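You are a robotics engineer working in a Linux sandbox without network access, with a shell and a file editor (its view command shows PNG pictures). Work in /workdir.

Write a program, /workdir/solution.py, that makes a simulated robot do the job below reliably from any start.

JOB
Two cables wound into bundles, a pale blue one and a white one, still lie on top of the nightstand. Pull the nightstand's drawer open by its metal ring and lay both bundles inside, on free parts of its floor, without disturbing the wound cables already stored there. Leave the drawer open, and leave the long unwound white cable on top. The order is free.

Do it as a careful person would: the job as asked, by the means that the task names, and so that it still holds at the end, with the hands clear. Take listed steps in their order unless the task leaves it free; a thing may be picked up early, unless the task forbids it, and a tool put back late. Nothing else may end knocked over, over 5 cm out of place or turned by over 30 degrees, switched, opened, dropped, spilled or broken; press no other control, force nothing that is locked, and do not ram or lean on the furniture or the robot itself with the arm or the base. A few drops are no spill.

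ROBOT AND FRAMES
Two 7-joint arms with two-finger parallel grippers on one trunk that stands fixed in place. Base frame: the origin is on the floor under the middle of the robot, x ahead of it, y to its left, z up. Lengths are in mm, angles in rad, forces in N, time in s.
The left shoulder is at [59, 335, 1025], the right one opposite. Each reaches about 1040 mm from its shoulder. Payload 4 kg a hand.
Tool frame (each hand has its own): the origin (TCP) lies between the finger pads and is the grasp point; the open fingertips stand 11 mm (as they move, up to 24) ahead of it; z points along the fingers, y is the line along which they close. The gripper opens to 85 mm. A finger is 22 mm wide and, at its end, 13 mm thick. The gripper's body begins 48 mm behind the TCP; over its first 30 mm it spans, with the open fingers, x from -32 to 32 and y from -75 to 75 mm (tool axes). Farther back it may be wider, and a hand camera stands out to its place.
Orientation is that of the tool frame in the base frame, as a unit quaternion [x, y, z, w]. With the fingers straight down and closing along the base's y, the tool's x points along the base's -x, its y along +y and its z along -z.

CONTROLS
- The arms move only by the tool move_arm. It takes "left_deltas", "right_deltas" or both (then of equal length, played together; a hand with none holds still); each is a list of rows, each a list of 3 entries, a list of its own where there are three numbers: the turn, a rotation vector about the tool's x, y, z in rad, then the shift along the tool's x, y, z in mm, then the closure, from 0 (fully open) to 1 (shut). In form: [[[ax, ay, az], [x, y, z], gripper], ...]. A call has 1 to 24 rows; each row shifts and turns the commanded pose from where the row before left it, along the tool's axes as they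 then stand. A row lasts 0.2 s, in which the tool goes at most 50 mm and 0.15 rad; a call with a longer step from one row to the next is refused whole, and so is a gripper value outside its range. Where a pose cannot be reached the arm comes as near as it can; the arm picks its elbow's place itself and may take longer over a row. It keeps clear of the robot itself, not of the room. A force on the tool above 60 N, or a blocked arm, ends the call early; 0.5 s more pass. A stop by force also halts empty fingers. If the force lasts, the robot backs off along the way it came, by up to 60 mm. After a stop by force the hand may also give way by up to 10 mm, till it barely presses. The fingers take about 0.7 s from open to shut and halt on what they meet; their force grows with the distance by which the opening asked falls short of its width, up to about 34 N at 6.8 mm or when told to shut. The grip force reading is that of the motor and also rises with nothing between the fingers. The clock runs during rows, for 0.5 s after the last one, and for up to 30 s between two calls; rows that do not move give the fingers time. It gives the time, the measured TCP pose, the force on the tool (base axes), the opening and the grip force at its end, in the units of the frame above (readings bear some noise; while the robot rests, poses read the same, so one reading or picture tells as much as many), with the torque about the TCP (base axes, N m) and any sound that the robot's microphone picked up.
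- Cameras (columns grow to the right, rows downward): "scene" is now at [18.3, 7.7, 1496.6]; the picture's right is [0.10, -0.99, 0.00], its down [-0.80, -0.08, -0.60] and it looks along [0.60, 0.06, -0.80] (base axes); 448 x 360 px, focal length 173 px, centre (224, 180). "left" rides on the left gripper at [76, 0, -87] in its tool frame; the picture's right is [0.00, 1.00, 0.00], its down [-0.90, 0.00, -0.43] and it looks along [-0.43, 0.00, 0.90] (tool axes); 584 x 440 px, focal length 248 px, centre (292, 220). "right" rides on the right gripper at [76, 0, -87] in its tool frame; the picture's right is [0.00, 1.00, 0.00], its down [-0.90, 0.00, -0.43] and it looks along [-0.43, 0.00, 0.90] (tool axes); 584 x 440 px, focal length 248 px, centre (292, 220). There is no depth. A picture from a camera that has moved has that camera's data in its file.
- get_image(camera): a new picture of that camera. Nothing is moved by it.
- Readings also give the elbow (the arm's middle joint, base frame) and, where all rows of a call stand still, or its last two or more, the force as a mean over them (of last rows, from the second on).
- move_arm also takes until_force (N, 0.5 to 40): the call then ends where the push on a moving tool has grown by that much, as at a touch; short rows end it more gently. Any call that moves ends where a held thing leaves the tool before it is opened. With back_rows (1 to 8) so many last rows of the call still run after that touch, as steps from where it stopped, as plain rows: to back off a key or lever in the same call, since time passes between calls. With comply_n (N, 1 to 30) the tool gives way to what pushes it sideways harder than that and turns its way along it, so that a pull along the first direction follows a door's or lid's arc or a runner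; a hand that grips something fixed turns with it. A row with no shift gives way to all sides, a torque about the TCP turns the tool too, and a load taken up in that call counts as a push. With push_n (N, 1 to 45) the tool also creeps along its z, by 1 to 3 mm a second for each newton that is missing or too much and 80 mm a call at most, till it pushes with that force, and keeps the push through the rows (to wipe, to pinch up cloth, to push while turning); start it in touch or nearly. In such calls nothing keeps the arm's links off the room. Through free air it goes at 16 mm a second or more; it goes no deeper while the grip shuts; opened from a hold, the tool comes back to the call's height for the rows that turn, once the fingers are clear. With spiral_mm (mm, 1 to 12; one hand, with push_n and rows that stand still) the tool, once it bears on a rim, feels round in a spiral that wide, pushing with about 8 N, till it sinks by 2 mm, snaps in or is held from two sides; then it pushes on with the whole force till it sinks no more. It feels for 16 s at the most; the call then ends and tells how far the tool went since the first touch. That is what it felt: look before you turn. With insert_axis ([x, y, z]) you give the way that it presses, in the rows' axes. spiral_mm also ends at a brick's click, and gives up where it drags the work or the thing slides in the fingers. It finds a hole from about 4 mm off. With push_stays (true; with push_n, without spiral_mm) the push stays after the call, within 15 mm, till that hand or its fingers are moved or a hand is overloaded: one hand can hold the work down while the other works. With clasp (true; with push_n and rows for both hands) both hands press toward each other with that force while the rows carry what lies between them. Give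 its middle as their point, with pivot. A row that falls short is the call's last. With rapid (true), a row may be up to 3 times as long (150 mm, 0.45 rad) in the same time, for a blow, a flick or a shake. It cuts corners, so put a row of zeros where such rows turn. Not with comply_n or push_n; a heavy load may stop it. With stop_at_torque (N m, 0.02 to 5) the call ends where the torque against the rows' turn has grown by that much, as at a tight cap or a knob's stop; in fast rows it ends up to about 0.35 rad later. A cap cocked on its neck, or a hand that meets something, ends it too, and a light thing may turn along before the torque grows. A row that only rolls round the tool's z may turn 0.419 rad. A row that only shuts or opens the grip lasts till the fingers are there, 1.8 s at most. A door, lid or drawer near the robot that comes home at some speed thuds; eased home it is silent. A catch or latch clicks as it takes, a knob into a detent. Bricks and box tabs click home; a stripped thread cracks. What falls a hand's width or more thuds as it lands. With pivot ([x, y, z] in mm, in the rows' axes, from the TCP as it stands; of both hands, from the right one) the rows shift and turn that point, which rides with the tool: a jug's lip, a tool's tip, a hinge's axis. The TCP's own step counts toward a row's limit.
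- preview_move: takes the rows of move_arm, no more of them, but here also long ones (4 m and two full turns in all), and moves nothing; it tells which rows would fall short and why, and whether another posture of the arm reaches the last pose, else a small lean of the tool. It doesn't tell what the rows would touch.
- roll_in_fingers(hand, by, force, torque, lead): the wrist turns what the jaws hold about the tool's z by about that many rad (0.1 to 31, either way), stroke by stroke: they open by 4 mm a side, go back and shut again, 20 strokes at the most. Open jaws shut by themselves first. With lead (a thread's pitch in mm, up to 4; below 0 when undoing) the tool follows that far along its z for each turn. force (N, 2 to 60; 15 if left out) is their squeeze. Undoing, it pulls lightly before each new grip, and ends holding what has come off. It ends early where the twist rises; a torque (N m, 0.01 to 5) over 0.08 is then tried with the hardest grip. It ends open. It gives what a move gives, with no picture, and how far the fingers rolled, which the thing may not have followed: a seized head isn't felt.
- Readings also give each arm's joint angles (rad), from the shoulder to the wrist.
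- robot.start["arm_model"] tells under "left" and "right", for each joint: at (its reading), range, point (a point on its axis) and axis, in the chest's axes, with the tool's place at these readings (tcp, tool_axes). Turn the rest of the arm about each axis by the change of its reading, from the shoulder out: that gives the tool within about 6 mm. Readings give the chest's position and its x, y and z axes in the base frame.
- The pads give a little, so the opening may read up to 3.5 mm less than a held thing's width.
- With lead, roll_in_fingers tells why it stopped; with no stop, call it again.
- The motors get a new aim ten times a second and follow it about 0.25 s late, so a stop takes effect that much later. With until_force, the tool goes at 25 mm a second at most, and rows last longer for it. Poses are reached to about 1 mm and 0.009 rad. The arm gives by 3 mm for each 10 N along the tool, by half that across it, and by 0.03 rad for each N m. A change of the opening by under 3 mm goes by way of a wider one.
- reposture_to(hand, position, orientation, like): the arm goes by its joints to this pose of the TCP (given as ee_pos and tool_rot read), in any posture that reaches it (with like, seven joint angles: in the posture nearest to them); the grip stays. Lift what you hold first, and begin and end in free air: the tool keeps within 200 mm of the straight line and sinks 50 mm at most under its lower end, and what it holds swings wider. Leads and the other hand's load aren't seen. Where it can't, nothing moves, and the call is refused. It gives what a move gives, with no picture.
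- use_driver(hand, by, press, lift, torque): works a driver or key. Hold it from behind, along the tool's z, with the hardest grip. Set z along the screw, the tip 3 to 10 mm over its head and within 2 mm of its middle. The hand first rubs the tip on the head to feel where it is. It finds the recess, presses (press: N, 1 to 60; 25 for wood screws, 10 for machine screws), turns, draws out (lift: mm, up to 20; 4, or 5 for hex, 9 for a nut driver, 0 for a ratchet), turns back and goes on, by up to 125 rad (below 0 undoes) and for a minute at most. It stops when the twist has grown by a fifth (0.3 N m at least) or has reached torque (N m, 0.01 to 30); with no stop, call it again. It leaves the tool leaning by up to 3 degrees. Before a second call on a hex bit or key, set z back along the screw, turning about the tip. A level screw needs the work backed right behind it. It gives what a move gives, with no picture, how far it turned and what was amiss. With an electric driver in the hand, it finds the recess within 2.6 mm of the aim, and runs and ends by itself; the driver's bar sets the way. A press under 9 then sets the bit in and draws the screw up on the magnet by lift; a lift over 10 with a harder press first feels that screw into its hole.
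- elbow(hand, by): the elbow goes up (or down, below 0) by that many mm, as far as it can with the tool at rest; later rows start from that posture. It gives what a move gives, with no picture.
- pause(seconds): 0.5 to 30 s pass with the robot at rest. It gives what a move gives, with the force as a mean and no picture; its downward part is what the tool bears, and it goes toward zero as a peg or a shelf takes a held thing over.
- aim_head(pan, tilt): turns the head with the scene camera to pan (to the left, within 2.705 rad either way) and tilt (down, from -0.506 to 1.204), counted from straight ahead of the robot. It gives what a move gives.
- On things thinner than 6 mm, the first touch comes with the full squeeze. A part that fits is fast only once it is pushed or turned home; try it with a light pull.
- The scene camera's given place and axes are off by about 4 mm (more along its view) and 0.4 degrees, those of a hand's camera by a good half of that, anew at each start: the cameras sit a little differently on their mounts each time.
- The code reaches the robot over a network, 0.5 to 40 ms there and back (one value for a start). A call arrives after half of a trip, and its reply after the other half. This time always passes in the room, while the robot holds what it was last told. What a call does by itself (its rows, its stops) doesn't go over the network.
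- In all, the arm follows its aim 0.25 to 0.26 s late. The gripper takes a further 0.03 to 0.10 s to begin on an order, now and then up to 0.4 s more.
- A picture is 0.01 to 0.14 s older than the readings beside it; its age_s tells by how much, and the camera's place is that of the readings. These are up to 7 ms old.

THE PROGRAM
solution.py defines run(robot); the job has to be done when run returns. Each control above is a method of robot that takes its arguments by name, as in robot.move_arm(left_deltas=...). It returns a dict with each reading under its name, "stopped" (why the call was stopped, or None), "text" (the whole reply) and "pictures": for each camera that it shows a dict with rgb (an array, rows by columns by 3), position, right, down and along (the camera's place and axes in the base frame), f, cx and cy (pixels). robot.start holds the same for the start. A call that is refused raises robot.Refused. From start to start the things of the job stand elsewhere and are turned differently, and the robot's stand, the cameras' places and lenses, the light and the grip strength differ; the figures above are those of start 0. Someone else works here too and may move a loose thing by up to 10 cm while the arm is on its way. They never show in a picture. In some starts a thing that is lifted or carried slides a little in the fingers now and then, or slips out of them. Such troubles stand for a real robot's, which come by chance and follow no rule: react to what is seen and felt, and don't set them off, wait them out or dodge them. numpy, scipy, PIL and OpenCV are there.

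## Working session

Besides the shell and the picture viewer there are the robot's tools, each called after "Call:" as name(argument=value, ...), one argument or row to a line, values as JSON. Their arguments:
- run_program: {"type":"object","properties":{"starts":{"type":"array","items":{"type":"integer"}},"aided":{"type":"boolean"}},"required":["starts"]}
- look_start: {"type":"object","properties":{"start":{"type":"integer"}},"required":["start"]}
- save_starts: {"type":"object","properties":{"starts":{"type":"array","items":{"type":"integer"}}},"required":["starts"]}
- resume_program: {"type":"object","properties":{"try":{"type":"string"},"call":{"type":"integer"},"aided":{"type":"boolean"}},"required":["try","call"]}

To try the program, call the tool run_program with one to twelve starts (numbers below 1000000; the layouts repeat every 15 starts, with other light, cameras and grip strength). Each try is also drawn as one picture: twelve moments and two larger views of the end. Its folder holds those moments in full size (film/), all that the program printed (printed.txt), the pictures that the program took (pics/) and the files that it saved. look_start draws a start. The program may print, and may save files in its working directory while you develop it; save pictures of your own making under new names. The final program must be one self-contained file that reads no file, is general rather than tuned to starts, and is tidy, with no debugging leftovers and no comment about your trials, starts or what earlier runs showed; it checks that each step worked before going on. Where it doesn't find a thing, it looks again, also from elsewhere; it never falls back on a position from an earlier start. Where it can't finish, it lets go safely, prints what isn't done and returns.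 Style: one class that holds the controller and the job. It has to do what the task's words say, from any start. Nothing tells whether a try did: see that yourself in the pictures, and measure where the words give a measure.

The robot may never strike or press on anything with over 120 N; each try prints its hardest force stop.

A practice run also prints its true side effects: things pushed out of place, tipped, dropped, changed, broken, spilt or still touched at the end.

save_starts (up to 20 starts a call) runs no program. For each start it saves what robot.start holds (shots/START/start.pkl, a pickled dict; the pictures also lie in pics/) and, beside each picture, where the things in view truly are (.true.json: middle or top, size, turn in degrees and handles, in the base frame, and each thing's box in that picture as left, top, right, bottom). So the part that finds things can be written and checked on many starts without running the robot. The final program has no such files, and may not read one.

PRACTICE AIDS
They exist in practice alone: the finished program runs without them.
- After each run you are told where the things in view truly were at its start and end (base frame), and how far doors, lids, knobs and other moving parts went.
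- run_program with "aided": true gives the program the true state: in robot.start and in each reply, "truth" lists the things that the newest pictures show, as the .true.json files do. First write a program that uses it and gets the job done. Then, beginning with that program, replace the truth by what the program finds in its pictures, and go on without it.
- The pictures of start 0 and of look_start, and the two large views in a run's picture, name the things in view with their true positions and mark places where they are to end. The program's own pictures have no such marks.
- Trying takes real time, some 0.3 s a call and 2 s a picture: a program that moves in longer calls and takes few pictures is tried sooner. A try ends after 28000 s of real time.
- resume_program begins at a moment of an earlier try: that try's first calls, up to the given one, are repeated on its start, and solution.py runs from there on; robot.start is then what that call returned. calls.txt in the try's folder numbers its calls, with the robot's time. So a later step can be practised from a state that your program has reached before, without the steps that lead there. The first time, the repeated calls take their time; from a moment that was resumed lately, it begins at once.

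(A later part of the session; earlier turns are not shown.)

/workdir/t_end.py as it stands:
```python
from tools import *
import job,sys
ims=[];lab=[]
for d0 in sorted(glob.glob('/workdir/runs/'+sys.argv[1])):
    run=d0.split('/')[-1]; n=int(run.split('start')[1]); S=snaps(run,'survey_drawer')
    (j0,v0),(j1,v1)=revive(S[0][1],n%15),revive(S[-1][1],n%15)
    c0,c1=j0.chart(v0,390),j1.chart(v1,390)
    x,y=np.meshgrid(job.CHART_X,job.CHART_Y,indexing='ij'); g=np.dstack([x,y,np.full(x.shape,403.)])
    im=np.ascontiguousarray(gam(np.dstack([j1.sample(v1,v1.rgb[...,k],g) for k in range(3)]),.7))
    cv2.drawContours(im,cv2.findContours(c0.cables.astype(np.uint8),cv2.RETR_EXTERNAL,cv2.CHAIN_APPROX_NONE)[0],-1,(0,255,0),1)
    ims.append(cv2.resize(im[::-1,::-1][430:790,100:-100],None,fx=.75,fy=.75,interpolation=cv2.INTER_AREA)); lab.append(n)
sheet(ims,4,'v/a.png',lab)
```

Call:
run_program(
  starts=[210,214,216,217,222,14],
  aided=true,
)

```text
start 210: the program ran to its end; ended at 533 s after 345 calls; force stops 0; side effects: hank was dropped, not set down; picture: runs/023_start210/film.png
truly, at the start (base frame, mm): nightstand drawer middle [950.0, 50.0, 419.0], slid to 0.0 (shut 0.0, open 300.0); wound cable middle [833.0, 158.0, 529.0], turned -129.0 degrees; wound cable middle [853.0, -48.0, 534.0], turned 176.0 degrees; handset middle [614.0, -527.0, 606.0], turned -90.0 degrees
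truly, at the end (base frame, mm): nightstand drawer middle [667.0, 50.0, 419.0], slid to 283.0 (shut 0.0, open 300.0); wound cable middle [772.0, 54.0, 399.0], turned 132.0 degrees; nightstand drawer top [647.0, 50.0, 390.0], turned -90.0 degrees; wound cable middle [662.0, 159.0, 404.0], turned 145.0 degrees; handset middle [614.0, -527.0, 606.0], turned -90.0 degrees; star key middle [573.0, -584.0, 585.0], slid to -0.0 (shut 0.0, open 2.0); handset cord middle [372.0, -583.0, 559.0]; seven key middle [597.0, -584.0, 585.0], slid to -0.0 (shut 0.0, open 2.0); zero key middle [573.0, -606.0, 585.0], slid to -0.0 (shut 0.0, open 2.0); four key middle [621.0, -584.0, 585.0], slid to -0.0 (shut 0.0, open 2.0); eight key middle [597.0, -606.0, 585.0], slid to -0.0 (shut 0.0, open 2.0); telephone middle [615.0, -575.0, 571.0], turned -90.0 degrees; hash key middle [573.0, -628.0, 585.0], slid to -0.0 (shut 0.0, open 2.0); one key middle [645.0, -584.0, 585.0], slid to -0.0 (shut 0.0, open 2.0); five key middle [621.0, -606.0, 585.0], slid to -0.0 (shut 0.0, open 2.0); nine key middle [597.0, -628.0, 585.0], slid to -0.0 (shut 0.0, open 2.0)
truly, parts that move: nightstand drawer slides from 0 (shut) to 300 (open) mm: 0 at the start, 0 to 283.5 on the way, 283 at the end; one key slides from 0 (shut) to 2 (open) mm: -0 at the start, -0 to -0 on the way, -0 at the end; nightstand drawer ring turns from 0 (shut) to 100 (open) degrees: 0 at the start, 0 to 56.8 on the way, 0.3 at the end; wall bed lamp switch turns from -4 (shut) to 4 (open) degrees: -4.5 at the start, -4.5 to -4.5 on the way, -4.5 at the end; room light switch turns from -4 (shut) to 4 (open) degrees: 4.5 at the start, 4.5 to 4.5 on the way, 4.5 at the end; window bed lamp switch turns from -4 (shut) to 4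 (open) degrees: -4.5 at the start, -4.5 to -4.5 on the way, -4.5 at the end; hall light switch turns from -4 (shut) to 4 (open) degrees: 4.5 at the start, 4.5 to 4.5 on the way, 4.5 at the end; night light switch turns from -4 (shut) to 4 (open) degrees: -4.5 at the start, -4.5 to -4.5 on the way, -4.5 at the end
The drawer is open by 287 mm.
Not done: a bundle has fallen into the drawer and could not be laid anew; a bundle has fallen into the drawer and could not be laid anew.

start 214: the program ran to its end; ended at 626 s after 432 calls; force stops 0; side effects: none; picture: runs/023_start214/film.png
truly, at the start (base frame, mm): nightstand drawer middle [900.0, 0.0, 419.0], slid to 0.0 (shut 0.0, open 300.0); wound cable middle [772.0, 77.0, 529.0], turned -156.0 degrees; wound cable middle [834.0, -105.0, 534.0], turned -68.0 degrees; handset middle [564.0, -577.0, 606.0], turned -90.0 degrees
truly, at the end (base frame, mm): nightstand drawer middle [617.0, 0.0, 419.0], slid to 283.3 (shut 0.0, open 300.0); wound cable middle [556.0, 175.0, 399.0], turned -4.0 degrees; nightstand drawer top [597.0, 0.0, 390.0], turned -90.0 degrees; wound cable middle [779.0, -29.0, 534.0], turned -64.0 degrees; handset middle [564.0, -577.0, 606.0], turned -90.0 degrees; star key middle [523.0, -634.0, 585.0], slid to -0.0 (shut 0.0, open 2.0); seven key middle [547.0, -634.0, 585.0], slid to -0.0 (shut 0.0, open 2.0); four key middle [571.0, -634.0, 585.0], slid to -0.0 (shut 0.0, open 2.0); telephone middle [565.0, -625.0, 571.0], turned -90.0 degrees; zero key middle [523.0, -656.0, 585.0], slid to -0.0 (shut 0.0, open 2.0); one key middle [595.0, -634.0, 585.0], slid to -0.0 (shut 0.0, open 2.0); eight key middle [547.0, -656.0, 585.0], slid to -0.0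 (shut 0.0, open 2.0); handset cord middle [322.0, -633.0, 559.0]; five key middle [571.0, -656.0, 585.0], slid to -0.0 (shut 0.0, open 2.0); hash key middle [523.0, -678.0, 585.0], slid to -0.0 (shut 0.0, open 2.0); two key middle [595.0, -656.0, 585.0], slid to -0.0 (shut 0.0, open 2.0)
truly, parts that move: nightstand drawer slides from 0 (shut) to 300 (open) mm: 0 at the start, 0 to 283.3 on the way, 283.3 at the end; one key slides from 0 (shut) to 2 (open) mm: -0 at the start, -0 to -0 on the way, -0 at the end; room light switch turns from -4 (shut) to 4 (open) degrees: 4.5 at the start, 4.5 to 4.5 on the way, 4.5 at the end; nightstand drawer ring turns from 0 (shut) to 100 (open) degrees: 0 at the start, 0 to 63.1 on the way, 0.3 at the end; hall light switch turns from -4 (shut) to 4 (open) degrees: 4.5 at the start, 4.5 to 4.5 on the way, 4.5 at the end; please clean switch turns from -4 (shut) to 4 (open) degrees: -4.5 at the start, -4.5 to -4.5 on the way, -4.5 at the end; do not disturb switch turns from -4 (shut) to 4 (open) degrees: -4.5 at the start, -4.5 to -4.5 on the way, -4.5 at the end; star key slides from 0 (shut) to 2 (open) mm: -0 at the start, -0 to -0 on the way, -0 at the end
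The drawer is open by 287 mm.
A bundle is laid in the drawer.
Not done: 1 of 2 bundles were laid in the drawer and 1 can still be seen on the top.

start 216: the program ran to its end; ended at 477 s after 316 calls; force stops 0; side effects: none; picture: runs/023_start216/film.png
truly, at the start (base frame, mm): nightstand drawer middle [850.0, 51.0, 419.0], slid to 0.0 (shut 0.0, open 300.0); wound cable middle [724.0, 252.0, 529.0], turned -85.0 degrees; wound cable middle [735.0, -47.0, 534.0], turned -143.0 degrees; small plug middle [768.0, 54.0, 523.0], turned 123.0 degrees; handset middle [514.0, -527.0, 606.0], turned -90.0 degrees; wide plug middle [883.0, -82.0, 524.0], turned -171.0 degrees; nightstand drawer ring middle [658.0, 51.0, 435.0], turned to 0.0 degrees (shut 0.0, open 100.0); telephone line middle [819.0, -429.0, 544.0]
truly, at the end (base frame, mm): nightstand drawer middle [566.0, 51.0, 419.0], slid to 283.6 (shut 0.0, open 300.0); wound cable middle [505.0, 210.0, 399.0], turned 0.0 degrees; nightstand drawer top [546.0, 51.0, 390.0], turned -90.0 degrees; wound cable middle [595.0, 166.0, 404.0], turned 109.0 degrees; handset middle [514.0, -527.0, 606.0], turned -90.0 degrees; star key middle [473.0, -584.0, 585.0], slid to -0.0 (shut 0.0, open 2.0); seven key middle [497.0, -584.0, 585.0], slid to -0.0 (shut 0.0, open 2.0); four key middle [521.0, -584.0, 585.0], slid to -0.0 (shut 0.0, open 2.0); telephone middle [515.0, -575.0, 571.0], turned -90.0 degrees; one key middle [545.0, -584.0, 585.0], slid to -0.0 (shut 0.0, open 2.0); zero key middle [473.0, -606.0, 585.0], slid to -0.0 (shut 0.0, open 2.0); eight key middle [497.0, -606.0, 585.0], slid to -0.0 (shut 0.0, open 2.0); five key middle [521.0, -606.0, 585.0], slid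 to -0.0 (shut 0.0, open 2.0); two key middle [545.0, -606.0, 585.0], slid to -0.0 (shut 0.0, open 2.0); hash key middle [473.0, -628.0, 585.0], slid to -0.0 (shut 0.0, open 2.0); nine key middle [497.0, -628.0, 585.0], slid to -0.0 (shut 0.0, open 2.0)
truly, parts that move: nightstand drawer slides from 0 (shut) to 300 (open) mm: 0 at the start, 0 to 283.8 on the way, 283.6 at the end; nightstand drawer ring turns from 0 (shut) to 100 (open) degrees: 0 at the start, 0 to 53.2 on the way, -0 at the end; room light switch turns from -4 (shut) to 4 (open) degrees: 4.5 at the start, 4.5 to 4.5 on the way, 4.5 at the end; hall light switch turns from -4 (shut) to 4 (open) degrees: 4.5 at the start, 4.5 to 4.5 on the way, 4.5 at the end; please clean switch turns from -4 (shut) to 4 (open) degrees: -4.5 at the start, -4.5 to -4.5 on the way, -4.5 at the end; do not disturb switch turns from -4 (shut) to 4 (open) degrees: -4.5 at the start, -4.5 to -4.5 on the way, -4.5 at the end; star key slides from 0 (shut) to 2 (open) mm: -0 at the start, -0 to -0 on the way, -0 at the end; seven key slides from 0 (shut) to 2 (open) mm: -0 at the start, -0 to -0 on the way, -0 at the end
The drawer is open by 286 mm.
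A bundle is laid in the drawer.
A bundle is laid in the drawer.
Done: both bundles lie in the open drawer.

start 217: the program crashed; ended at 129 s after 81 calls; force stops 0; side effects: hank was dropped, not set down; picture: runs/023_start217/film.png
truly, at the start (base frame, mm): nightstand drawer middle [900.0, -50.0, 419.0], slid to 0.0 (shut 0.0, open 300.0); wound cable middle [740.0, 14.0, 529.0], turned -97.0 degrees; wound cable middle [761.0, -126.0, 534.0], turned -124.0 degrees; nightstand drawer ring middle [708.0, -50.0, 435.0], turned to 0.0 degrees (shut 0.0, open 100.0); small plug middle [818.0, -47.0, 523.0], turned 123.0 degrees; handset middle [564.0, -627.0, 606.0], turned -90.0 degrees
truly, at the end (base frame, mm): nightstand drawer middle [617.0, -50.0, 419.0], slid to 282.5 (shut 0.0, open 300.0); wound cable middle [638.0, 134.0, 399.0], turned -161.0 degrees; nightstand drawer top [597.0, -50.0, 390.0], turned -90.0 degrees; wound cable middle [761.0, -126.0, 534.0], turned -124.0 degrees; wound cable middle [659.0, -60.0, 400.0], turned -90.0 degrees; nightstand drawer ring middle [425.0, -50.0, 435.0], turned to 0.2 degrees (shut 0.0, open 100.0); wound cable middle [638.0, -172.0, 399.0], turned -90.0 degrees; wound cable middle [487.0, -166.0, 401.0], turned -90.0 degrees; handset middle [564.0, -627.0, 606.0], turned -90.0 degrees; wound cable middle [557.0, -215.0, 401.0], turned -90.0 degrees; charging cable middle [1000.0, -21.0, 523.0]; wound cable middle [523.0, -230.0, 401.0], turned -90.0 degrees; wound cable middle [656.0, -253.0, 403.0], turned -89.0 degrees; star key middle [523.0, -684.0, 585.0], slid to -0.0 (shut 0.0, open 2.0); seven key middle [547.0, -684.0, 585.0], slid to -0.0 (shut 0.0, open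 2.0); four key middle [571.0, -684.0, 585.0], slid to -0.0 (shut 0.0, open 2.0)
truly, parts that move: nightstand drawer slides from 0 (shut) to 300 (open) mm: 0 at the start, 0 to 282.5 on the way, 282.5 at the end; nightstand drawer ring turns from 0 (shut) to 100 (open) degrees: 0 at the start, 0 to 58.1 on the way, 0.2 at the end; room light switch turns from -4 (shut) to 4 (open) degrees: 4.5 at the start, 4.5 to 4.5 on the way, 4.5 at the end; hall light switch turns from -4 (shut) to 4 (open) degrees: 4.5 at the start, 4.5 to 4.5 on the way, 4.5 at the end; wall bed lamp switch turns from -4 (shut) to 4 (open) degrees: -4.5 at the start, -4.5 to -4.5 on the way, -4.5 at the end; please clean switch turns from -4 (shut) to 4 (open) degrees: -4.5 at the start, -4.5 to -4.5 on the way, -4.5 at the end; window bed lamp switch turns from -4 (shut) to 4 (open) degrees: -4.5 at the start, -4.5 to -4.5 on the way, -4.5 at the end; night light switch turns from -4 (shut) to 4 (open) degrees: -4.5 at the start, -4.5 to -4.5 on the way, -4.5 at the end
The drawer is open by 286 mm.
solution.py:895: RuntimeWarning: invalid value encountered in arccos
  z = g.axes[:, 2]; s.log('PICK', g.hand, g.position.round(), 'head', round(np.degrees(g.heading)), 'tilt', round(np.degrees(np.arccos(-z[2]))), 'roll', round(np.degrees(np.arcsin(g.axes[2, 1]))), 'gap', round(g.gap), 'cost', round(g.cost, 1)); return super().pick(b, g)
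Traceback (most recent call last):
  File "solution.py", line 913, in run
    def run(robot): _Stage(robot).run()
                    ~~~~~~~~~~~~~~~~~^^
  File "solution.py", line 844, in run
    self.stow_bundles()
    ~~~~~~~~~~~~~~~~~^^
  File "solution.py", line 815, in stow_bundles
    if self.transfer(waiting[failures // 2 % len(waiting)]):
       ~~~~~~~~~~~~~^^^^^^^^^^^^^^^^^^^^^^^^^^^^^^^^^^^^^^^
  File "solution.py", line 790, in transfer
    laid = self.pick(bundle, grasp) and self.carry(bundle, grasp, path)
           ~~~~~~~~~^^^^^^^^^^^^^^^
  File "solution.py", line 895, in pick
    z = g.axes[:, 2]; s.log('PICK', g.hand, g.position.round(), 'head', round(np.degrees(g.heading)), 'tilt', round(np.degrees(np.arccos(-z[2]))), 'roll', round(np.degrees(np.arcsin(g.axes[2, 1]))), 'gap', round(g.gap), 'cost', round(g.cost, 1)); return super().pick(b, g)
                                                                                                              ~~~~~^^^^^^^^^^^^^^^^^^^^^^^^^^^^^^
ValueError: cannot convert float NaN to integer

start 222: the program ran to its end; ended at 536 s after 340 calls; force stops 0; side effects: none; picture: runs/023_start222/film.png
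truly, at the start (base frame, mm): nightstand drawer middle [950.0, -49.0, 419.0], slid to 0.0 (shut 0.0, open 300.0); wound cable middle [805.0, 157.0, 529.0], turned -174.0 degrees; wound cable middle [815.0, -126.0, 534.0], turned -136.0 degrees; handset middle [614.0, -627.0, 606.0], turned -90.0 degrees
truly, at the end (base frame, mm): nightstand drawer middle [667.0, -49.0, 419.0], slid to 283.0 (shut 0.0, open 300.0); wound cable middle [620.0, 107.0, 399.0], turned -179.0 degrees; nightstand drawer top [647.0, -49.0, 390.0], turned -90.0 degrees; wound cable middle [602.0, 3.0, 414.0], turned 55.0 degrees; handset middle [614.0, -627.0, 606.0], turned -90.0 degrees; star key middle [573.0, -684.0, 585.0], slid to -0.0 (shut 0.0, open 2.0); handset cord middle [372.0, -683.0, 559.0]; seven key middle [597.0, -684.0, 585.0], slid to -0.0 (shut 0.0, open 2.0)
truly, parts that move: nightstand drawer slides from 0 (shut) to 300 (open) mm: 0 at the start, 0 to 283 on the way, 283 at the end; room light switch turns from -4 (shut) to 4 (open) degrees: 4.5 at the start, 4.5 to 4.5 on the way, 4.5 at the end; nightstand drawer ring turns from 0 (shut) to 100 (open) degrees: 0 at the start, 0 to 57.9 on the way, -0 at the end; hall light switch turns from -4 (shut) to 4 (open) degrees: 4.5 at the start, 4.5 to 4.5 on the way, 4.5 at the end; please clean switch turns from -4 (shut) to 4 (open) degrees: -4.5 at the start, -4.5 to -4.5 on the way, -4.5 at the end; do not disturb switch turns from -4 (shut) to 4 (open) degrees: -4.5 at the start, -4.5 to -4.5 on the way, -4.5 at the end; star key slides from 0 (shut) to 2 (open) mm: -0 at the start, -0 to -0 on the way, -0 at the end; seven key slides from 0 (shut) to 2 (open) mm: -0 at the start, -0 to -0 on the way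, -0 at the end
The drawer is open by 286 mm.
A bundle is laid in the drawer.
Not done: a bundle has fallen into the drawer and could not be laid anew.

start 14: the program ran to its end; ended at 293 s after 202 calls; force stops 0; side effects: hank was dropped, not set down; picture: runs/023_start14/film.png
truly, at the start (base frame, mm): nightstand drawer middle [671.0, 602.0, 419.0], slid to 0.0 (shut 0.0, open 300.0); wound cable middle [500.0, 578.0, 529.0], turned -160.0 degrees; wound cable middle [673.0, 508.0, 534.0], turned -148.0 degrees; small plug middle [611.0, 546.0, 523.0], turned 168.0 degrees; nightstand drawer ring middle [535.0, 466.0, 435.0], turned to 0.0 degrees (shut 0.0, open 100.0); handset cord middle [711.0, -255.0, 559.0]; handset middle [842.0, -44.0, 606.0], turned -45.0 degrees; wide plug middle [788.0, 531.0, 524.0], turned -126.0 degrees; charging cable middle [721.0, 693.0, 523.0]
truly, at the end (base frame, mm): nightstand drawer middle [470.0, 400.0, 419.0], slid to 284.4 (shut 0.0, open 300.0); wound cable middle [338.0, 453.0, 399.0], turned -101.0 degrees; nightstand drawer top [456.0, 386.0, 390.0], turned -45.0 degrees; wound cable middle [494.0, 477.0, 404.0], turned 146.0 degrees; handset cord middle [711.0, -255.0, 559.0]; small plug middle [611.0, 546.0, 523.0], turned 168.0 degrees; nightstand drawer ring middle [334.0, 265.0, 435.0], turned to 0.0 degrees (shut 0.0, open 100.0); wound cable middle [505.0, 417.0, 400.0], turned -43.0 degrees
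truly, parts that move: nightstand drawer slides from 0 (shut) to 300 (open) mm: 0 at the start, 0 to 284.4 on the way, 284.4 at the end; nightstand drawer ring turns from 0 (shut) to 100 (open) degrees: 0 at the start, 0 to 54 on the way, 0 at the end; wall bed lamp switch turns from -4 (shut) to 4 (open) degrees: -4.5 at the start, -4.5 to -4.5 on the way, -4.5 at the end; window bed lamp switch turns from -4 (shut) to 4 (open) degrees: -4.5 at the start, -4.5 to -4.5 on the way, -4.5 at the end; night light switch turns from -4 (shut) to 4 (open) degrees: -4.5 at the start, -4.5 to -4.5 on the way, -4.5 at the end
The drawer is open by 287 mm.
A bundle is laid in the drawer.
Not done: a bundle has fallen into the drawer and could not be laid anew.
```

```bash
cd /workdir && python brief.py '023*' | cut -c1-210; python t_end.py '023*'
```

```text
== 023_start14
   [47.9] PULLED 286.9
   69.3 prev0 left [ 43. 107. 535.] head 30 tilt 0 roll 0 gap 85 cost 6.8 | g75.3/19.3 75.3 g0.0/15.3 <drop at [-126.  108.  576.] 0.0>
   96.8 prev0 left [-126. 179. 410.] head 55 tilt 30 roll 0 gap 85 cost 7.3 | g70.4/18.7 70.4 g0.1/16.3 <drop at [-158.  101.  578.] 0.1>
   138.2 prev0 left [-119. 72. 406.] head 310 tilt 0 roll 0 gap 85 cost 5.7 | g70.9/19.7 70.1 70.1 70.1 70.1(T4.)
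   177.3 prev0 left [118. -74. 544.] head 350 tilt 0 roll 0 gap 50 cost 5.6 | g24.8/20.0 24.8 g0.0/16.2 <drop at [-95. -17. 587.] 0.0>
   214.3 prev0 left [-47. 49. 415.] head 70 tilt 48 roll -4 gap 67 cost 13.6 | [miss  0.3  2.8 70.6]
   251.2 prev0 left [-48. 50. 415.] head 70 tilt 48 roll -4 gap 66 cost 15.6 | [miss  0.2  0.5 71.7]
== 023_start210
   [49.6] PULLED 286.7
   69.0 prev0 left [ 65. 105. 540.] head 315 tilt 30 roll 0 gap 85 cost 8.2 | g69.8/36.1 69.8 g0.0/30.1 <drop at [ -9. 107. 580.] 0.0>
   95.5 prev0 left [ 45. 97. 539.] head 315 tilt 24 roll 0 gap 85 cost 9.6 | g70.9/36.6 70.9 g0.0/26.1 <drop at [-45. 107. 579.] 0.0>
   127.7 prev0 left [-38. 52. 416.] head 5 tilt 36 roll 4 gap 70 cost 13.9 | g50.9/37.0 50.2 50.2 NOT-FREE 50.2 50.2(T53.8) 50.2(T53.3)
   185.6 prev0 right [-38. 56. 408.] head 40 tilt 36 roll 0 gap 85 cost 11.0 | g74.1/36.4 73.7 73.7 NOT-FREE 73.7 73.7(T151.5) 73.7(T133.7)
   287.7 prev10 right [ 80. -106. 546.] head 0 tilt 36 roll 0 gap 55 cost 7.9 | g25.8/36.7 25.8 g0.0/27.6 <drop at [-123.  125.  587.] 0.0>
   327.1 prev10 left [-76. 93. 416.] head 325 tilt 18 roll 0 gap 51 cost 4.8 | g24.3/36.9 24.3 g0.2/30.4 <drop at [-145.  112.  588.] 0.2>
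   370.1 prev6 left [-100. 114. 415.] head 325 tilt 4 roll -4 gap 51 cost 7.4 | g24.4/37.0 24.4 24.4 NOT-FREE 24.4 24.4
   428.6 prev6 left [-102. 111. 414.] head 325 tilt 0 roll 0 gap 51 cost 9.0 | g24.2/37.0 24.2 24.2 NOT-FREE 24.2 24.2(T2.2)
   486.2 prev6 left [-102. 111. 414.] head 325 tilt 0 roll 0 gap 51 cost 11.1 | g24.2/37.4 24.2 24.2 NOT-FREE 24.2 24.2(T1.9)
== 023_start214
   [53.1] PULLED 287.3
   74.5 prev0 left [ 32. 66. 544.] head 0 tilt 12 roll 0 gap 61 cost 6.5 | g46.4/35.4 46.4 g0.0/29.0 <drop at [-171.  131.  585.] 0.0>
   107.3 prev0 right [-185. 61. 405.] head 30 tilt 0 roll 0 gap 85 cost 7.4 | g74.9/35.4 74.9 g0.1/28.8 <drop at [-171.   84.  575.] 0.1>
   151.9 prev0 left [-147. 166. 406.] head 250 tilt 0 roll 0 gap 85 cost 5.5 | g71.1/35.6 71.1 71.1 71.1 71.1(T2.8)
   197.9 prev0 right [113. -99. 552.] head 300 tilt 21 roll -20 gap 58 cost 12.4 | g24.3/36.0 24.3 g0.0/28.9 <drop at [ 71.   7. 593.] 0.0>
   222.9 prev0 right [ 77. -62. 550.] head 100 tilt 17 roll 16 gap 53 cost 12.3 | g23.9/35.7 23.9 g0.1/26.4 <drop at [ 57.  13. 590.] 0.1>
   252.5 prev0 left [ 59. -15. 551.] head 305 tilt 30 roll 0 gap 50 cost 12.5 | g25.2/35.4 25.2 25.2 NOT-FREE 25.2 25.2(T1.)
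   285.7 prev0 left [ 60. -18. 551.] head 305 tilt 24 roll 0 gap 51 cost 13.9 | g24.4/36.2 24.4 24.4 NOT-FREE 24.4 24.4
   317.9 prev0 left [ 59. -19. 551.] head 310 tilt 24 roll 0 gap 52 cost 18.1 | g24.8/35.6 24.8 24.8 NOT-FREE 24.8 24.8(T1.2)
   353.4 prev0 left [ 57. -20. 551.] head 310 tilt 24 roll 0 gap 51 cost 17.4 | g24.3/36.0 24.3 24.3 NOT-FREE 24.3 24.3
   386.1 prev0 left [ 48. -11. 545.] head 335 tilt 18 roll 0 gap 61 cost 18.3 | g36.3/34.8 35.7 35.7 NOT-FREE 35.5 35.5(T3.5)
   417.8 prev0 left [ 47. -12. 545.] head 335 tilt 18 roll 0 gap 62 cost 17.8 | g37.2/35.1 37.2 37.2 NOT-FREE 37.2 37.2(T1.7)
   449.5 prev0 left [ 57. -23. 551.] head 310 tilt 24 roll 0 gap 52 cost 19.8 | g24.3/35.7 24.3 24.3 NOT-FREE 24.3 24.3(T2.8)
   480.7 prev0 left [ 56. -25. 551.] head 310 tilt 24 roll 0 gap 51 cost 20.2 | g24.4/35.8 24.4 24.4 NOT-FREE 24.4 24.4
   515.3 prev0 left [ 56. -24. 551.] head 310 tilt 24 roll 0 gap 52 cost 22.8 | g24.2/36.1 24.2 24.2 NOT-FREE 24.2 24.2
   551.9 prev0 left [ 46. -13. 545.] head 335 tilt 24 roll 0 gap 62 cost 23.8 | g38.5/34.8 38.5 38.5 NOT-FREE 38.5 38.5(T3.3)
   592.3 prev0 right [ 75. -54. 550.] head 90 tilt 22 roll 12 gap 82 cost 24.8 | g39.8/35.5 39.8 39.8 NOT-FREE 39.8 39.8(T2.)
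== 023_start216
   [47.9] PULLED 286.4
   69.6 prev0 left [ 62. 202. 536.] head 0 tilt 0 roll 0 gap 85 cost 4.6 | g70.9/23.4 70.9 g0.1/19.2 <drop at [ 28. 128. 576.] 0.1>
   93.3 prev0 left [ 72. 157. 537.] head 15 tilt 6 roll 0 gap 85 cost 8.2 | g70.3/23.8 70.3 g0.1/19.3 <drop at [ -9. 130. 577.] 0.1>
   132.4 prev6 right [ 70. -103. 546.] head 40 tilt 12 roll 0 gap 51 cost 4.5 | g24.2/23.7 24.2 24.2 NOT-FREE 24.2 24.2
   176.6 prev8 right [ 68. -101. 546.] head 40 tilt 12 roll 0 gap 51 cost 5.7 | g25.1/23.9 25.1 25.1 NOT-FREE 25.1 25.1(T1.1)
   214.6 prev0 left [ 26. 147. 535.] head 270 tilt 0 roll 0 gap 85 cost 6.2 | g71.0/24.1 71.0 71.0 71.0 71.0(T2.4)
   249.5 prev0 right [ 66. -101. 546.] head 40 tilt 12 roll 0 gap 50 cost 7.4 | g24.6/24.2 24.3 g0.0/17.9 <drop at [ 38.  42. 588.] 0.0>
   281.3 prev0 left [ 46. 6. 546.] head 20 tilt 7 roll 4 gap 52 cost 6.0 | g23.9/23.6 23.9 g0.2/19.4 <drop at [-170.   51.  586.] 0.2>
   313.4 prev0 left [-72. 93. 418.] head 75 tilt 12 roll 12 gap 52 cost 5.8 | g26.7/23.6 26.7 26.7 NOT-FREE 26.7 26.7(T1.3)
   375.9 prev0 right [-70. 92. 419.] head 75 tilt 17 roll 12 gap 52 cost 7.3 | g24.2/24.4 24.2 24.2 NOT-FREE 24.2 24.2(T2.9)
   439.8 prev4 left [-67. 97. 421.] head 260 tilt 20 roll -20 gap 51 cost 11.7 | g24.2/23.9 24.2 24.2 24.2 24.2
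== 023_start217
   [49.3] PULLED 285.9
   76.4 prev0 left [ 23. 63. 539.] head 345 tilt 18 roll 0 gap 85 cost 6.3 | g68.0/30.0 68.0 g0.3/25.5 <drop at [ 11. 118. 576.] 0.3>
   105.9 prev0 left [ 31. 86. 538.] head 350 tilt 12 roll 0 gap 85 cost 9.7 | g71.4/30.9 71.4 g0.1/24.9 <drop at [-171.  127.  578.] 0.1>
== 023_start222
   [50.1] PULLED 285.5
   78.3 prev0 left [ 16. 205. 543.] head 340 tilt 12 roll 0 gap 65 cost 8.5 | g46.4/30.4 46.4 g0.0/25.0 <drop at [ -7. 131. 585.] 0.0>
   103.6 prev0 left [ 35. 157. 538.] head 300 tilt 30 roll 0 gap 85 cost 9.9 | g71.1/30.3 71.1 g0.0/24.1 <drop at [-103.  107.  577.] 0.0>
   135.7 prev0 left [-104. 83. 413.] head 340 tilt 12 roll 0 gap 65 cost 8.8 | g46.3/31.1 46.3 46.3 NOT-FREE 46.3 46.3(T2.)
   187.5 prev4 right [-86. 83. 408.] head 60 tilt 24 roll 0 gap 85 cost 9.7 | g74.1/30.0 74.1 74.1 NOT-FREE 74.1 74.1(T2.4)
   241.9 prev0 left [-79. 80. 413.] head 265 tilt 10 roll -8 gap 85 cost 10.3 | g68.8/30.4 68.8 68.8 68.8 68.8(T3.4)
   290.0 prev0 right [ 46. -87. 547.] head 45 tilt 24 roll 0 gap 51 cost 5.8 | g24.9/30.6 24.9 g0.4/24.8 <drop at [-152.  -13.  589.] 0.4>
   333.8 prev6 left [-140. 63. 415.] head 315 tilt 6 roll 0 gap 53 cost 3.4 | g24.5/30.7 24.5 g0.1/25.9 <drop at [-157.   55.  586.] 0.1>
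   377.2 prev6 right [-167. 51. 414.] head 50 tilt 0 roll 0 gap 45 cost 5.1 | g22.9/31.3 22.9 22.9 NOT-FREE 22.9 22.6(T3.)
   432.8 prev6 right [-167. 51. 414.] head 50 tilt 0 roll 0 gap 41 cost 7.6 | g22.6/30.7 22.6 22.6 NOT-FREE 22.6 22.6(T1.2)
   491.0 prev6 right [-168. 50. 414.] head 55 tilt 0 roll 0 gap 42 cost 8.5 | g23.1/30.3 23.1 23.1 NOT-FREE 23.1 23.1
```

```bash
cd /workdir && ls && wc -l job.py && sed -n 1,330p job.py
```

```text
an2.py
an3.py
an4.py
an_grasp.py
base.py
brief.py
dev.sh
edit1.py
exp_drop.py
exp_far.py
exp_grasp.py
exp_plan.py
exp_roll.py
exp_white.py
job.py
job_v1.py
job_v2.py
main.py
masks.pkl
pics
runs
shim.py
shots
solution.py
start0
t_end.py
t_land.py
t_map.py
t_masks.py
t_pinch.py
t_rough.py
t_show.py
tools.py
v
853 job.py
"""Pull the nightstand's drawer open by its ring and lay the two cable bundles from the top inside.

Lengths are in mm and angles in rad. Once the nightstand is found, all places are given in its
frame: the origin is on the floor under the middle of its front, x points into it, y to the left
and z up. A pose is a pair of the TCP's place and a matrix whose columns are the tool's axes.
"""
from functools import lru_cache
from itertools import product
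from types import SimpleNamespace

import cv2
import numpy as np
from scipy import ndimage
from scipy.spatial import cKDTree
from scipy.spatial.transform import Rotation

HANDS = ("left", "right")
X, Y, Z = np.eye(3)
DEGREE = np.pi / 180

# The furniture's dimensions.
TOP_Z, TOP_HALF_WIDTH, TOP_DEPTH = 520, 277, 425
RIM_Z, FLOOR_Z, FLOOR_HALF_WIDTH, PANEL = 500, 390, 235, 20
RING_Z, RING_STANDOFF, RING_HALF_WIDTH, RING_HALF_HEIGHT = 435, 12, 21, 16
BED_Z, PILLOW_Z, PILLOW_Y = 565, 900, 400
BUNDLE_MID_Z = 13

# The hand's dimensions.
FULL_OPENING, PAD_HALF_WIDTH, FINGER_THICKNESS = 85, 11, 13
CAMERA_IN_TOOL = np.array([76.0, 0.0, -87.0])
WRIST_BEHIND_TCP, WRIST_REACH = 310, 724

# The job's settings.
PULL, OPEN_ENOUGH, RING_GAP = 285, 255, 64
BUNDLES, TRIES = 2, 16
HOVER, CARRY_LIFT, SAFE_Z = 95, 40, 750
REST_POSTURE = [0.0, 0.45, 0.0, 2.2, 0.0, 0.4, 0.0]
CHART_X, CHART_Y = np.arange(-320.0, 480.0), np.arange(-360.0, 361.0)


class DrawerJob:
    """The arms' controller, the vision and the steps of the job."""

    def __init__(self, robot):
        self.robot = robot
        self.reading = robot.start
        self.origin, self.turn = np.zeros(3), np.eye(3)
        self.closure = dict.fromkeys(HANDS, 0.0)
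        self.parked = set()
        self.pulled = 0.0
        self.drawer_chart = None
        self.settled = None
        self.stowed = 0
        self.failed_pinches = []
        self.notes = []

    # ------------------------------------------------------------------ geometry

    @staticmethod
    def rotation(vector):
        return Rotation.from_rotvec(vector).as_matrix()

    @staticmethod
    def tool_axes(heading, pitch, roll=0.0):
        """Fingers down with the camera toward heading; pitch leans them that way, roll across."""
        return Rotation.from_euler("ZXY", [heading, roll + np.pi, pitch]).as_matrix()

    @staticmethod
    def tip_ahead(opening):
        """How far the fingertips stand ahead of the TCP: they close along an arc."""
        return np.sqrt(57.0 ** 2 - (opening / 2 - 4.7) ** 2) * 0.92 - 28.3

    @classmethod
    def finger_boxes(cls, opening):
        """The fingers, their links and the palm as (low corner, high corner) in the tool frame."""
        tip, half = cls.tip_ahead(opening), opening / 2
        side = [((-PAD_HALF_WIDTH, half, tip - 40), (PAD_HALF_WIDTH, half + FINGER_THICKNESS, tip)),
                ((-19, half - 4, -60), (19, half + 30, tip - 40)),
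                ((-19, 40, -60), (19, 75, -36))]
        mirrored = [((a[0], -b[1], a[2]), (b[0], -a[1], b[2])) for a, b in side]
        return side + mirrored + [((-32, -75, -85), (32, 75, -50))]

    @classmethod
    @lru_cache
    def hand_points(cls, opening):
        """Points that fill the hand with its wrist and cameras, in the tool frame."""
        boxes = cls.finger_boxes(opening) + [((62, -17, -120), (102, 17, -78)),
                                             ((40, -48, -185), (88, 48, -140))]
        points = [point for low, high in boxes for point in product(
            *(np.linspace(a, b, 2 + int((b - a) / 14)) for a, b in zip(low, high)))]
        points += [(46 * np.cos(a), 46 * np.sin(a), z)
                   for a in np.arange(16) * np.pi / 8 for z in range(-350, -89, 13)]
        return np.array(points)

    def keeps_clear(self, grasp, bundle):
        """Whether the hand in this grasp stays off the furniture and the other bundles."""
        shape = self.hand_points(grasp.gap)
        points = shape @ grasp.axes.T + grasp.position
        low_parts = points[points[:, 2] < bundle.level + 30, :2]
        if len(bundle.lumps) and cKDTree(bundle.lumps).query(low_parts)[0].min() < 4:
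            return False
        far = 3000
        boxes = [((0, 0, RIM_Z), (far, TOP_HALF_WIDTH, TOP_Z)),
                 ((TOP_DEPTH - 10, 0, 0), (far, far, far)),
                 ((-self.pulled, 0, 0), (PANEL - self.pulled, TOP_HALF_WIDTH, RIM_Z)),
                 ((-self.pulled, FLOOR_HALF_WIDTH, 0), (far, far, RIM_Z)),
                 ((-far, TOP_HALF_WIDTH + 30, 0), (far, far, BED_Z)),
                 ((-50, PILLOW_Y, 0), (far, far, PILLOW_Z)),
                 ((-far, 0, 0), (far, far, FLOOR_Z))]
        points = points[(shape[:, 2] < -15) | (abs(points[:, 2] - bundle.level - 30) < 18)]
        points[:, 1] = abs(points[:, 1])
        return all(np.linalg.norm(points - np.clip(points, low, high), axis=1).min() > 7
                   for low, high in boxes)

    def from_base(self, point):
        return (np.asarray(point, float) - self.origin) @ self.turn

    def shift_frame(self, x, y, yaw):
        self.origin = self.origin + self.turn @ [x, y, 0]
        self.turn = self.turn @ self.rotation(yaw * Z)

    def shoulder(self, hand):
        """The shoulder's place in the base frame."""
        start = self.robot.start
        joint = start["arm_model"][hand]["point"][1]
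        return np.array(start["chest position"]) + np.array(joint) @ np.array(start["chest axes"])

    def stretch(self, hand, position, axes):
        """The distance from shoulder to wrist with the tool at this place (or these places)."""
        wrist = position - WRIST_BEHIND_TCP * axes[:, 2]
        return np.linalg.norm(wrist - self.from_base(self.shoulder(hand)), axis=-1)

    def hands_by_distance(self, point):
        return sorted(HANDS, key=lambda h: np.linalg.norm(self.from_base(self.shoulder(h)) - point))

    # ------------------------------------------------------------------ arm control

    def pose(self, hand):
        axes = Rotation.from_quat(self.reading[hand + "_tool_rot"]).as_matrix()
        return self.from_base(self.reading[hand + "_ee_pos"]), self.turn.T @ axes

    def opening(self, hand):
        return self.reading[hand + "_opening"]

    def rows(self, hand, path, step, turn):
        """The rows that take the tool through these poses, none longer than step and turn."""
        rows = []
        position, axes = self.pose(hand)
        for goal, goal_axes in path:
            spin = Rotation.from_matrix(axes.T @ goal_axes).as_rotvec()
            shift = goal - position
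            count = 1 + int(max(np.linalg.norm(shift) / step, np.linalg.norm(spin) / turn))
            for k in range(count):
                local = shift @ axes @ self.rotation(spin * k / count)
                rows.append([(spin / count).tolist(), (local / count).tolist(), self.closure[hand]])
            position, axes = goal, goal_axes
        return rows

    def feasible(self, hand, path):
        rows = self.rows(hand, path, np.inf, np.inf)
        try:
            reply = self.robot.preview_move(**{hand + "_deltas": rows})
        except self.robot.Refused:
            return False
        return "fall short" not in reply["text"]

    def follow(self, hand, path, step=45, turn=0.14, **options):
        """Move through the poses and tell whether the tool arrived unhindered."""
        self.parked.discard(hand)
        rows = self.rows(hand, path, step, turn)
        for first in range(0, len(rows), 24):
            self.reading = self.robot.move_arm(**{hand + "_deltas": rows[first:first + 24]}, **options)
            if self.reading["stopped"]:
                return False
        return np.linalg.norm(self.pose(hand)[0] - path[-1][0]) < 12

    def nudge(self, hand, shift, **options):
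        position, axes = self.pose(hand)
        return self.follow(hand, [(position + shift, axes)], **options)

    def feel(self, hand, goal, force):
        """Go slowly toward the goal and tell whether the tool touched something on the way."""
        self.follow(hand, [goal], step=3.5, until_force=force)
        return "force" in (self.reading["stopped"] or "")

    def grip(self, hand, opening):
        """Set the fingers to this opening; 0 squeezes what is between them."""
        self.closure[hand] = float(np.clip(1 - opening / FULL_OPENING, 0, 1))
        still = [[0, 0, 0], [0, 0, 0], self.closure[hand]]
        self.reading = self.robot.move_arm(**{hand + "_deltas": [still]})

    def route(self, hand, goal, then=()):
        """A way to the goal, rolling either way round, from which the arm can go on as given."""
        position, axes = self.pose(hand)
        swing = Rotation.align_vectors([goal[1][:, 2]], [axes[:, 2]])[0].as_rotvec()
        twist = Rotation.from_matrix((self.rotation(swing) @ axes).T @ goal[1]).as_rotvec()[2]
        for roll in (twist, twist - np.copysign(2 * np.pi, twist)):
            parts = np.linspace(0, 1, 3 + int(abs(roll)))[1:]
            path = [(position + (goal[0] - position) * part,
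                     self.rotation(swing * part) @ axes @ self.rotation(roll * part * Z))
                    for part in parts]
            if self.feasible(hand, path + list(then)):
                return path
        return None

    def travel(self, hand, goal, then=()):
        """Bring the empty hand to the goal with the other one out of the way."""
        for other in HANDS:
            if other != hand:
                self.park(other)
        path = self.route(hand, goal, then)
        if path is None and hand not in self.parked:
            self.park(hand)
            path = self.route(hand, goal, then)
        return path is not None and self.follow(hand, path)

    def rise(self, hand, height):
        lack = height - self.pose(hand)[0][2]
        if lack > 5:
            self.nudge(hand, lack * Z)

    def park(self, hand):
        """Bring the empty hand to rest high in front of its shoulder, its joints in mid-range."""
        if hand in self.parked:
            return
        self.rise(hand, SAFE_Z)
        shoulder = self.shoulder(hand)
        place = shoulder + 380 * X + 20 * np.sign(shoulder[1]) * Y - 190 * Z
        axes = self.tool_axes(0, 10 * DEGREE)
        try:
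            self.reading = self.robot.reposture_to(
                hand=hand, position=place.tolist(), like=REST_POSTURE,
                orientation=Rotation.from_matrix(axes).as_quat().tolist())
        except self.robot.Refused:
            place = self.from_base(place)
            self.follow(hand, self.route(hand, (place, self.turn.T @ axes))
                        or [(place, self.pose(hand)[1])])
        self.parked.add(hand)

    # ------------------------------------------------------------------ vision

    def project(self, view, points):
        """The column and row at which the view shows these points."""
        rays = np.asarray(points, float) @ self.turn.T + self.origin - view.position
        depth = np.maximum(rays @ view.along, 1.0)
        return np.stack([view.cx - 0.5 + view.f * (rays @ view.right) / depth,
                         view.cy - 0.5 + view.f * (rays @ view.down) / depth], axis=-1)

    def sample(self, view, image, points):
        """The image's values at these points, and 0 where they are out of the picture."""
        pixels = np.moveaxis(self.project(view, points)[..., ::-1], -1, 0)
        return ndimage.map_coordinates(image.astype(np.float32), pixels, order=1)

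    def outline(self, view, corners):
        """The pixels that the convex body with these corners covers."""
        mask = np.zeros(view.rgb.shape[:2], np.uint8)
        pixels = np.clip(self.project(view, corners), -20000, 20000).round().astype(np.int32)
        return cv2.fillConvexPoly(mask, cv2.convexHull(pixels), 1) > 0

    def analyse(self, picture, hand=None):
        """Add to a picture where it shows red wood, where pale things, and where it is unblocked."""
        view = SimpleNamespace(**picture)
        red, green, _ = cv2.split(cv2.GaussianBlur(view.rgb.astype(np.float32), (0, 0), 0.6))
        redness = (red - green) / (red + green + 4)
        redness -= np.median(redness[redness < 0.12])
        view.wood = np.clip((redness - 0.07) / 0.12, 0, 1)
        view.pale = np.clip((0.19 - redness) / 0.12, 0, 1)
        blocked = np.zeros(redness.shape, bool)
        if hand:
            position, axes = self.pose(hand)
            for box in self.finger_boxes(min(self.opening(hand), FULL_OPENING)):
                blocked |= self.outline(view, np.array(list(product(*zip(*box)))) @ axes.T + position)
        view.clear = ~ndimage.binary_dilation(blocked, iterations=7)
        return view

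    def snap(self, camera):
        picture = self.robot.get_image(camera=camera)["pictures"][camera]
        return self.analyse(picture, camera if camera in HANDS else None)

    def views(self, eyes, pitch):
        """Yield hand-camera pictures from those of these places that a hand can get to."""
        axes = self.tool_axes(0, pitch)
        for eye in eyes:
            hands = sorted(self.hands_by_distance(eye), key=lambda h: h in self.parked)
            for hand in hands:
                self.closure[hand] = 0.0
                if self.travel(hand, (np.array(eye) - axes @ CAMERA_IN_TOOL, axes)):
                    yield self.snap(hand)
                    break

    def fit(self, view, inside, outside, spans, steps):
        """The shift (x, y, yaw) that best puts the inside points on wood and the others off it."""
        shifts = np.array(list(product(*(np.arange(-a, a + b / 2, b) for a, b in zip(spans, steps)))))
        evidence = (view.wood - 0.5) * view.clear
        scores = np.zeros(len(shifts))
        for yaw in np.unique(shifts[:, 2]):
            chosen = shifts[:, 2] == yaw
            for points, sign in ((inside, 1), (outside, -1)):
                moved = np.array(points) @ self.rotation(yaw * Z).T + (shifts[chosen] * (1, 1, 0))[:, None]
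                scores[chosen] += sign * self.sample(view, evidence, moved).mean(axis=1)
        return shifts[scores.argmax()], scores.max()

    def chart(self, view, level):
        """Seen from above, the cables on the top or on the drawer's floor, and what is in view."""
        x, y = np.meshgrid(CHART_X, CHART_Y, indexing="ij")
        grid = np.dstack([x, y, np.full(x.shape, level + BUNDLE_MID_Z)])
        usable = view.clear
        if level == TOP_Z:
            bounds = (x > -12) & (x < TOP_DEPTH + 15) & (abs(y) < TOP_HALF_WIDTH + 5)
        else:
            front = PANEL - self.pulled
            bounds = (x > front) & (x < 70) & (abs(y) < FLOOR_HALF_WIDTH)
            mouth = product((front + 4, -4), (-FLOOR_HALF_WIDTH, FLOOR_HALF_WIDTH), (RIM_Z, TOP_Z))
            mouth = np.array(list(mouth))
            usable = usable & self.outline(view, mouth[::2]) & self.outline(view, mouth[1::2] * (1, 2, 1))
        seen = self.sample(view, usable, grid) > 0.9
        pale = self.sample(view, view.pale, grid) > 0.5
        backdrop = self.opened(~self.opened(~pale & seen, 2), 40) if level == TOP_Z else ~seen
        cables = pale & seen & bounds & (self.distance_to(backdrop) > 1.5)
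        return SimpleNamespace(level=level, seen=seen, bounds=bounds, cables=self.opened(cables, 1.2))

    @staticmethod
    def distance_to(mask):
        return cv2.distanceTransform((~mask).astype(np.uint8), cv2.DIST_L2, 5)

    @classmethod
    def opened(cls, mask, radius):
        """The parts of the mask that hold a disc of this radius."""
        return cls.distance_to(cls.distance_to(~mask) > radius) <= radius
```

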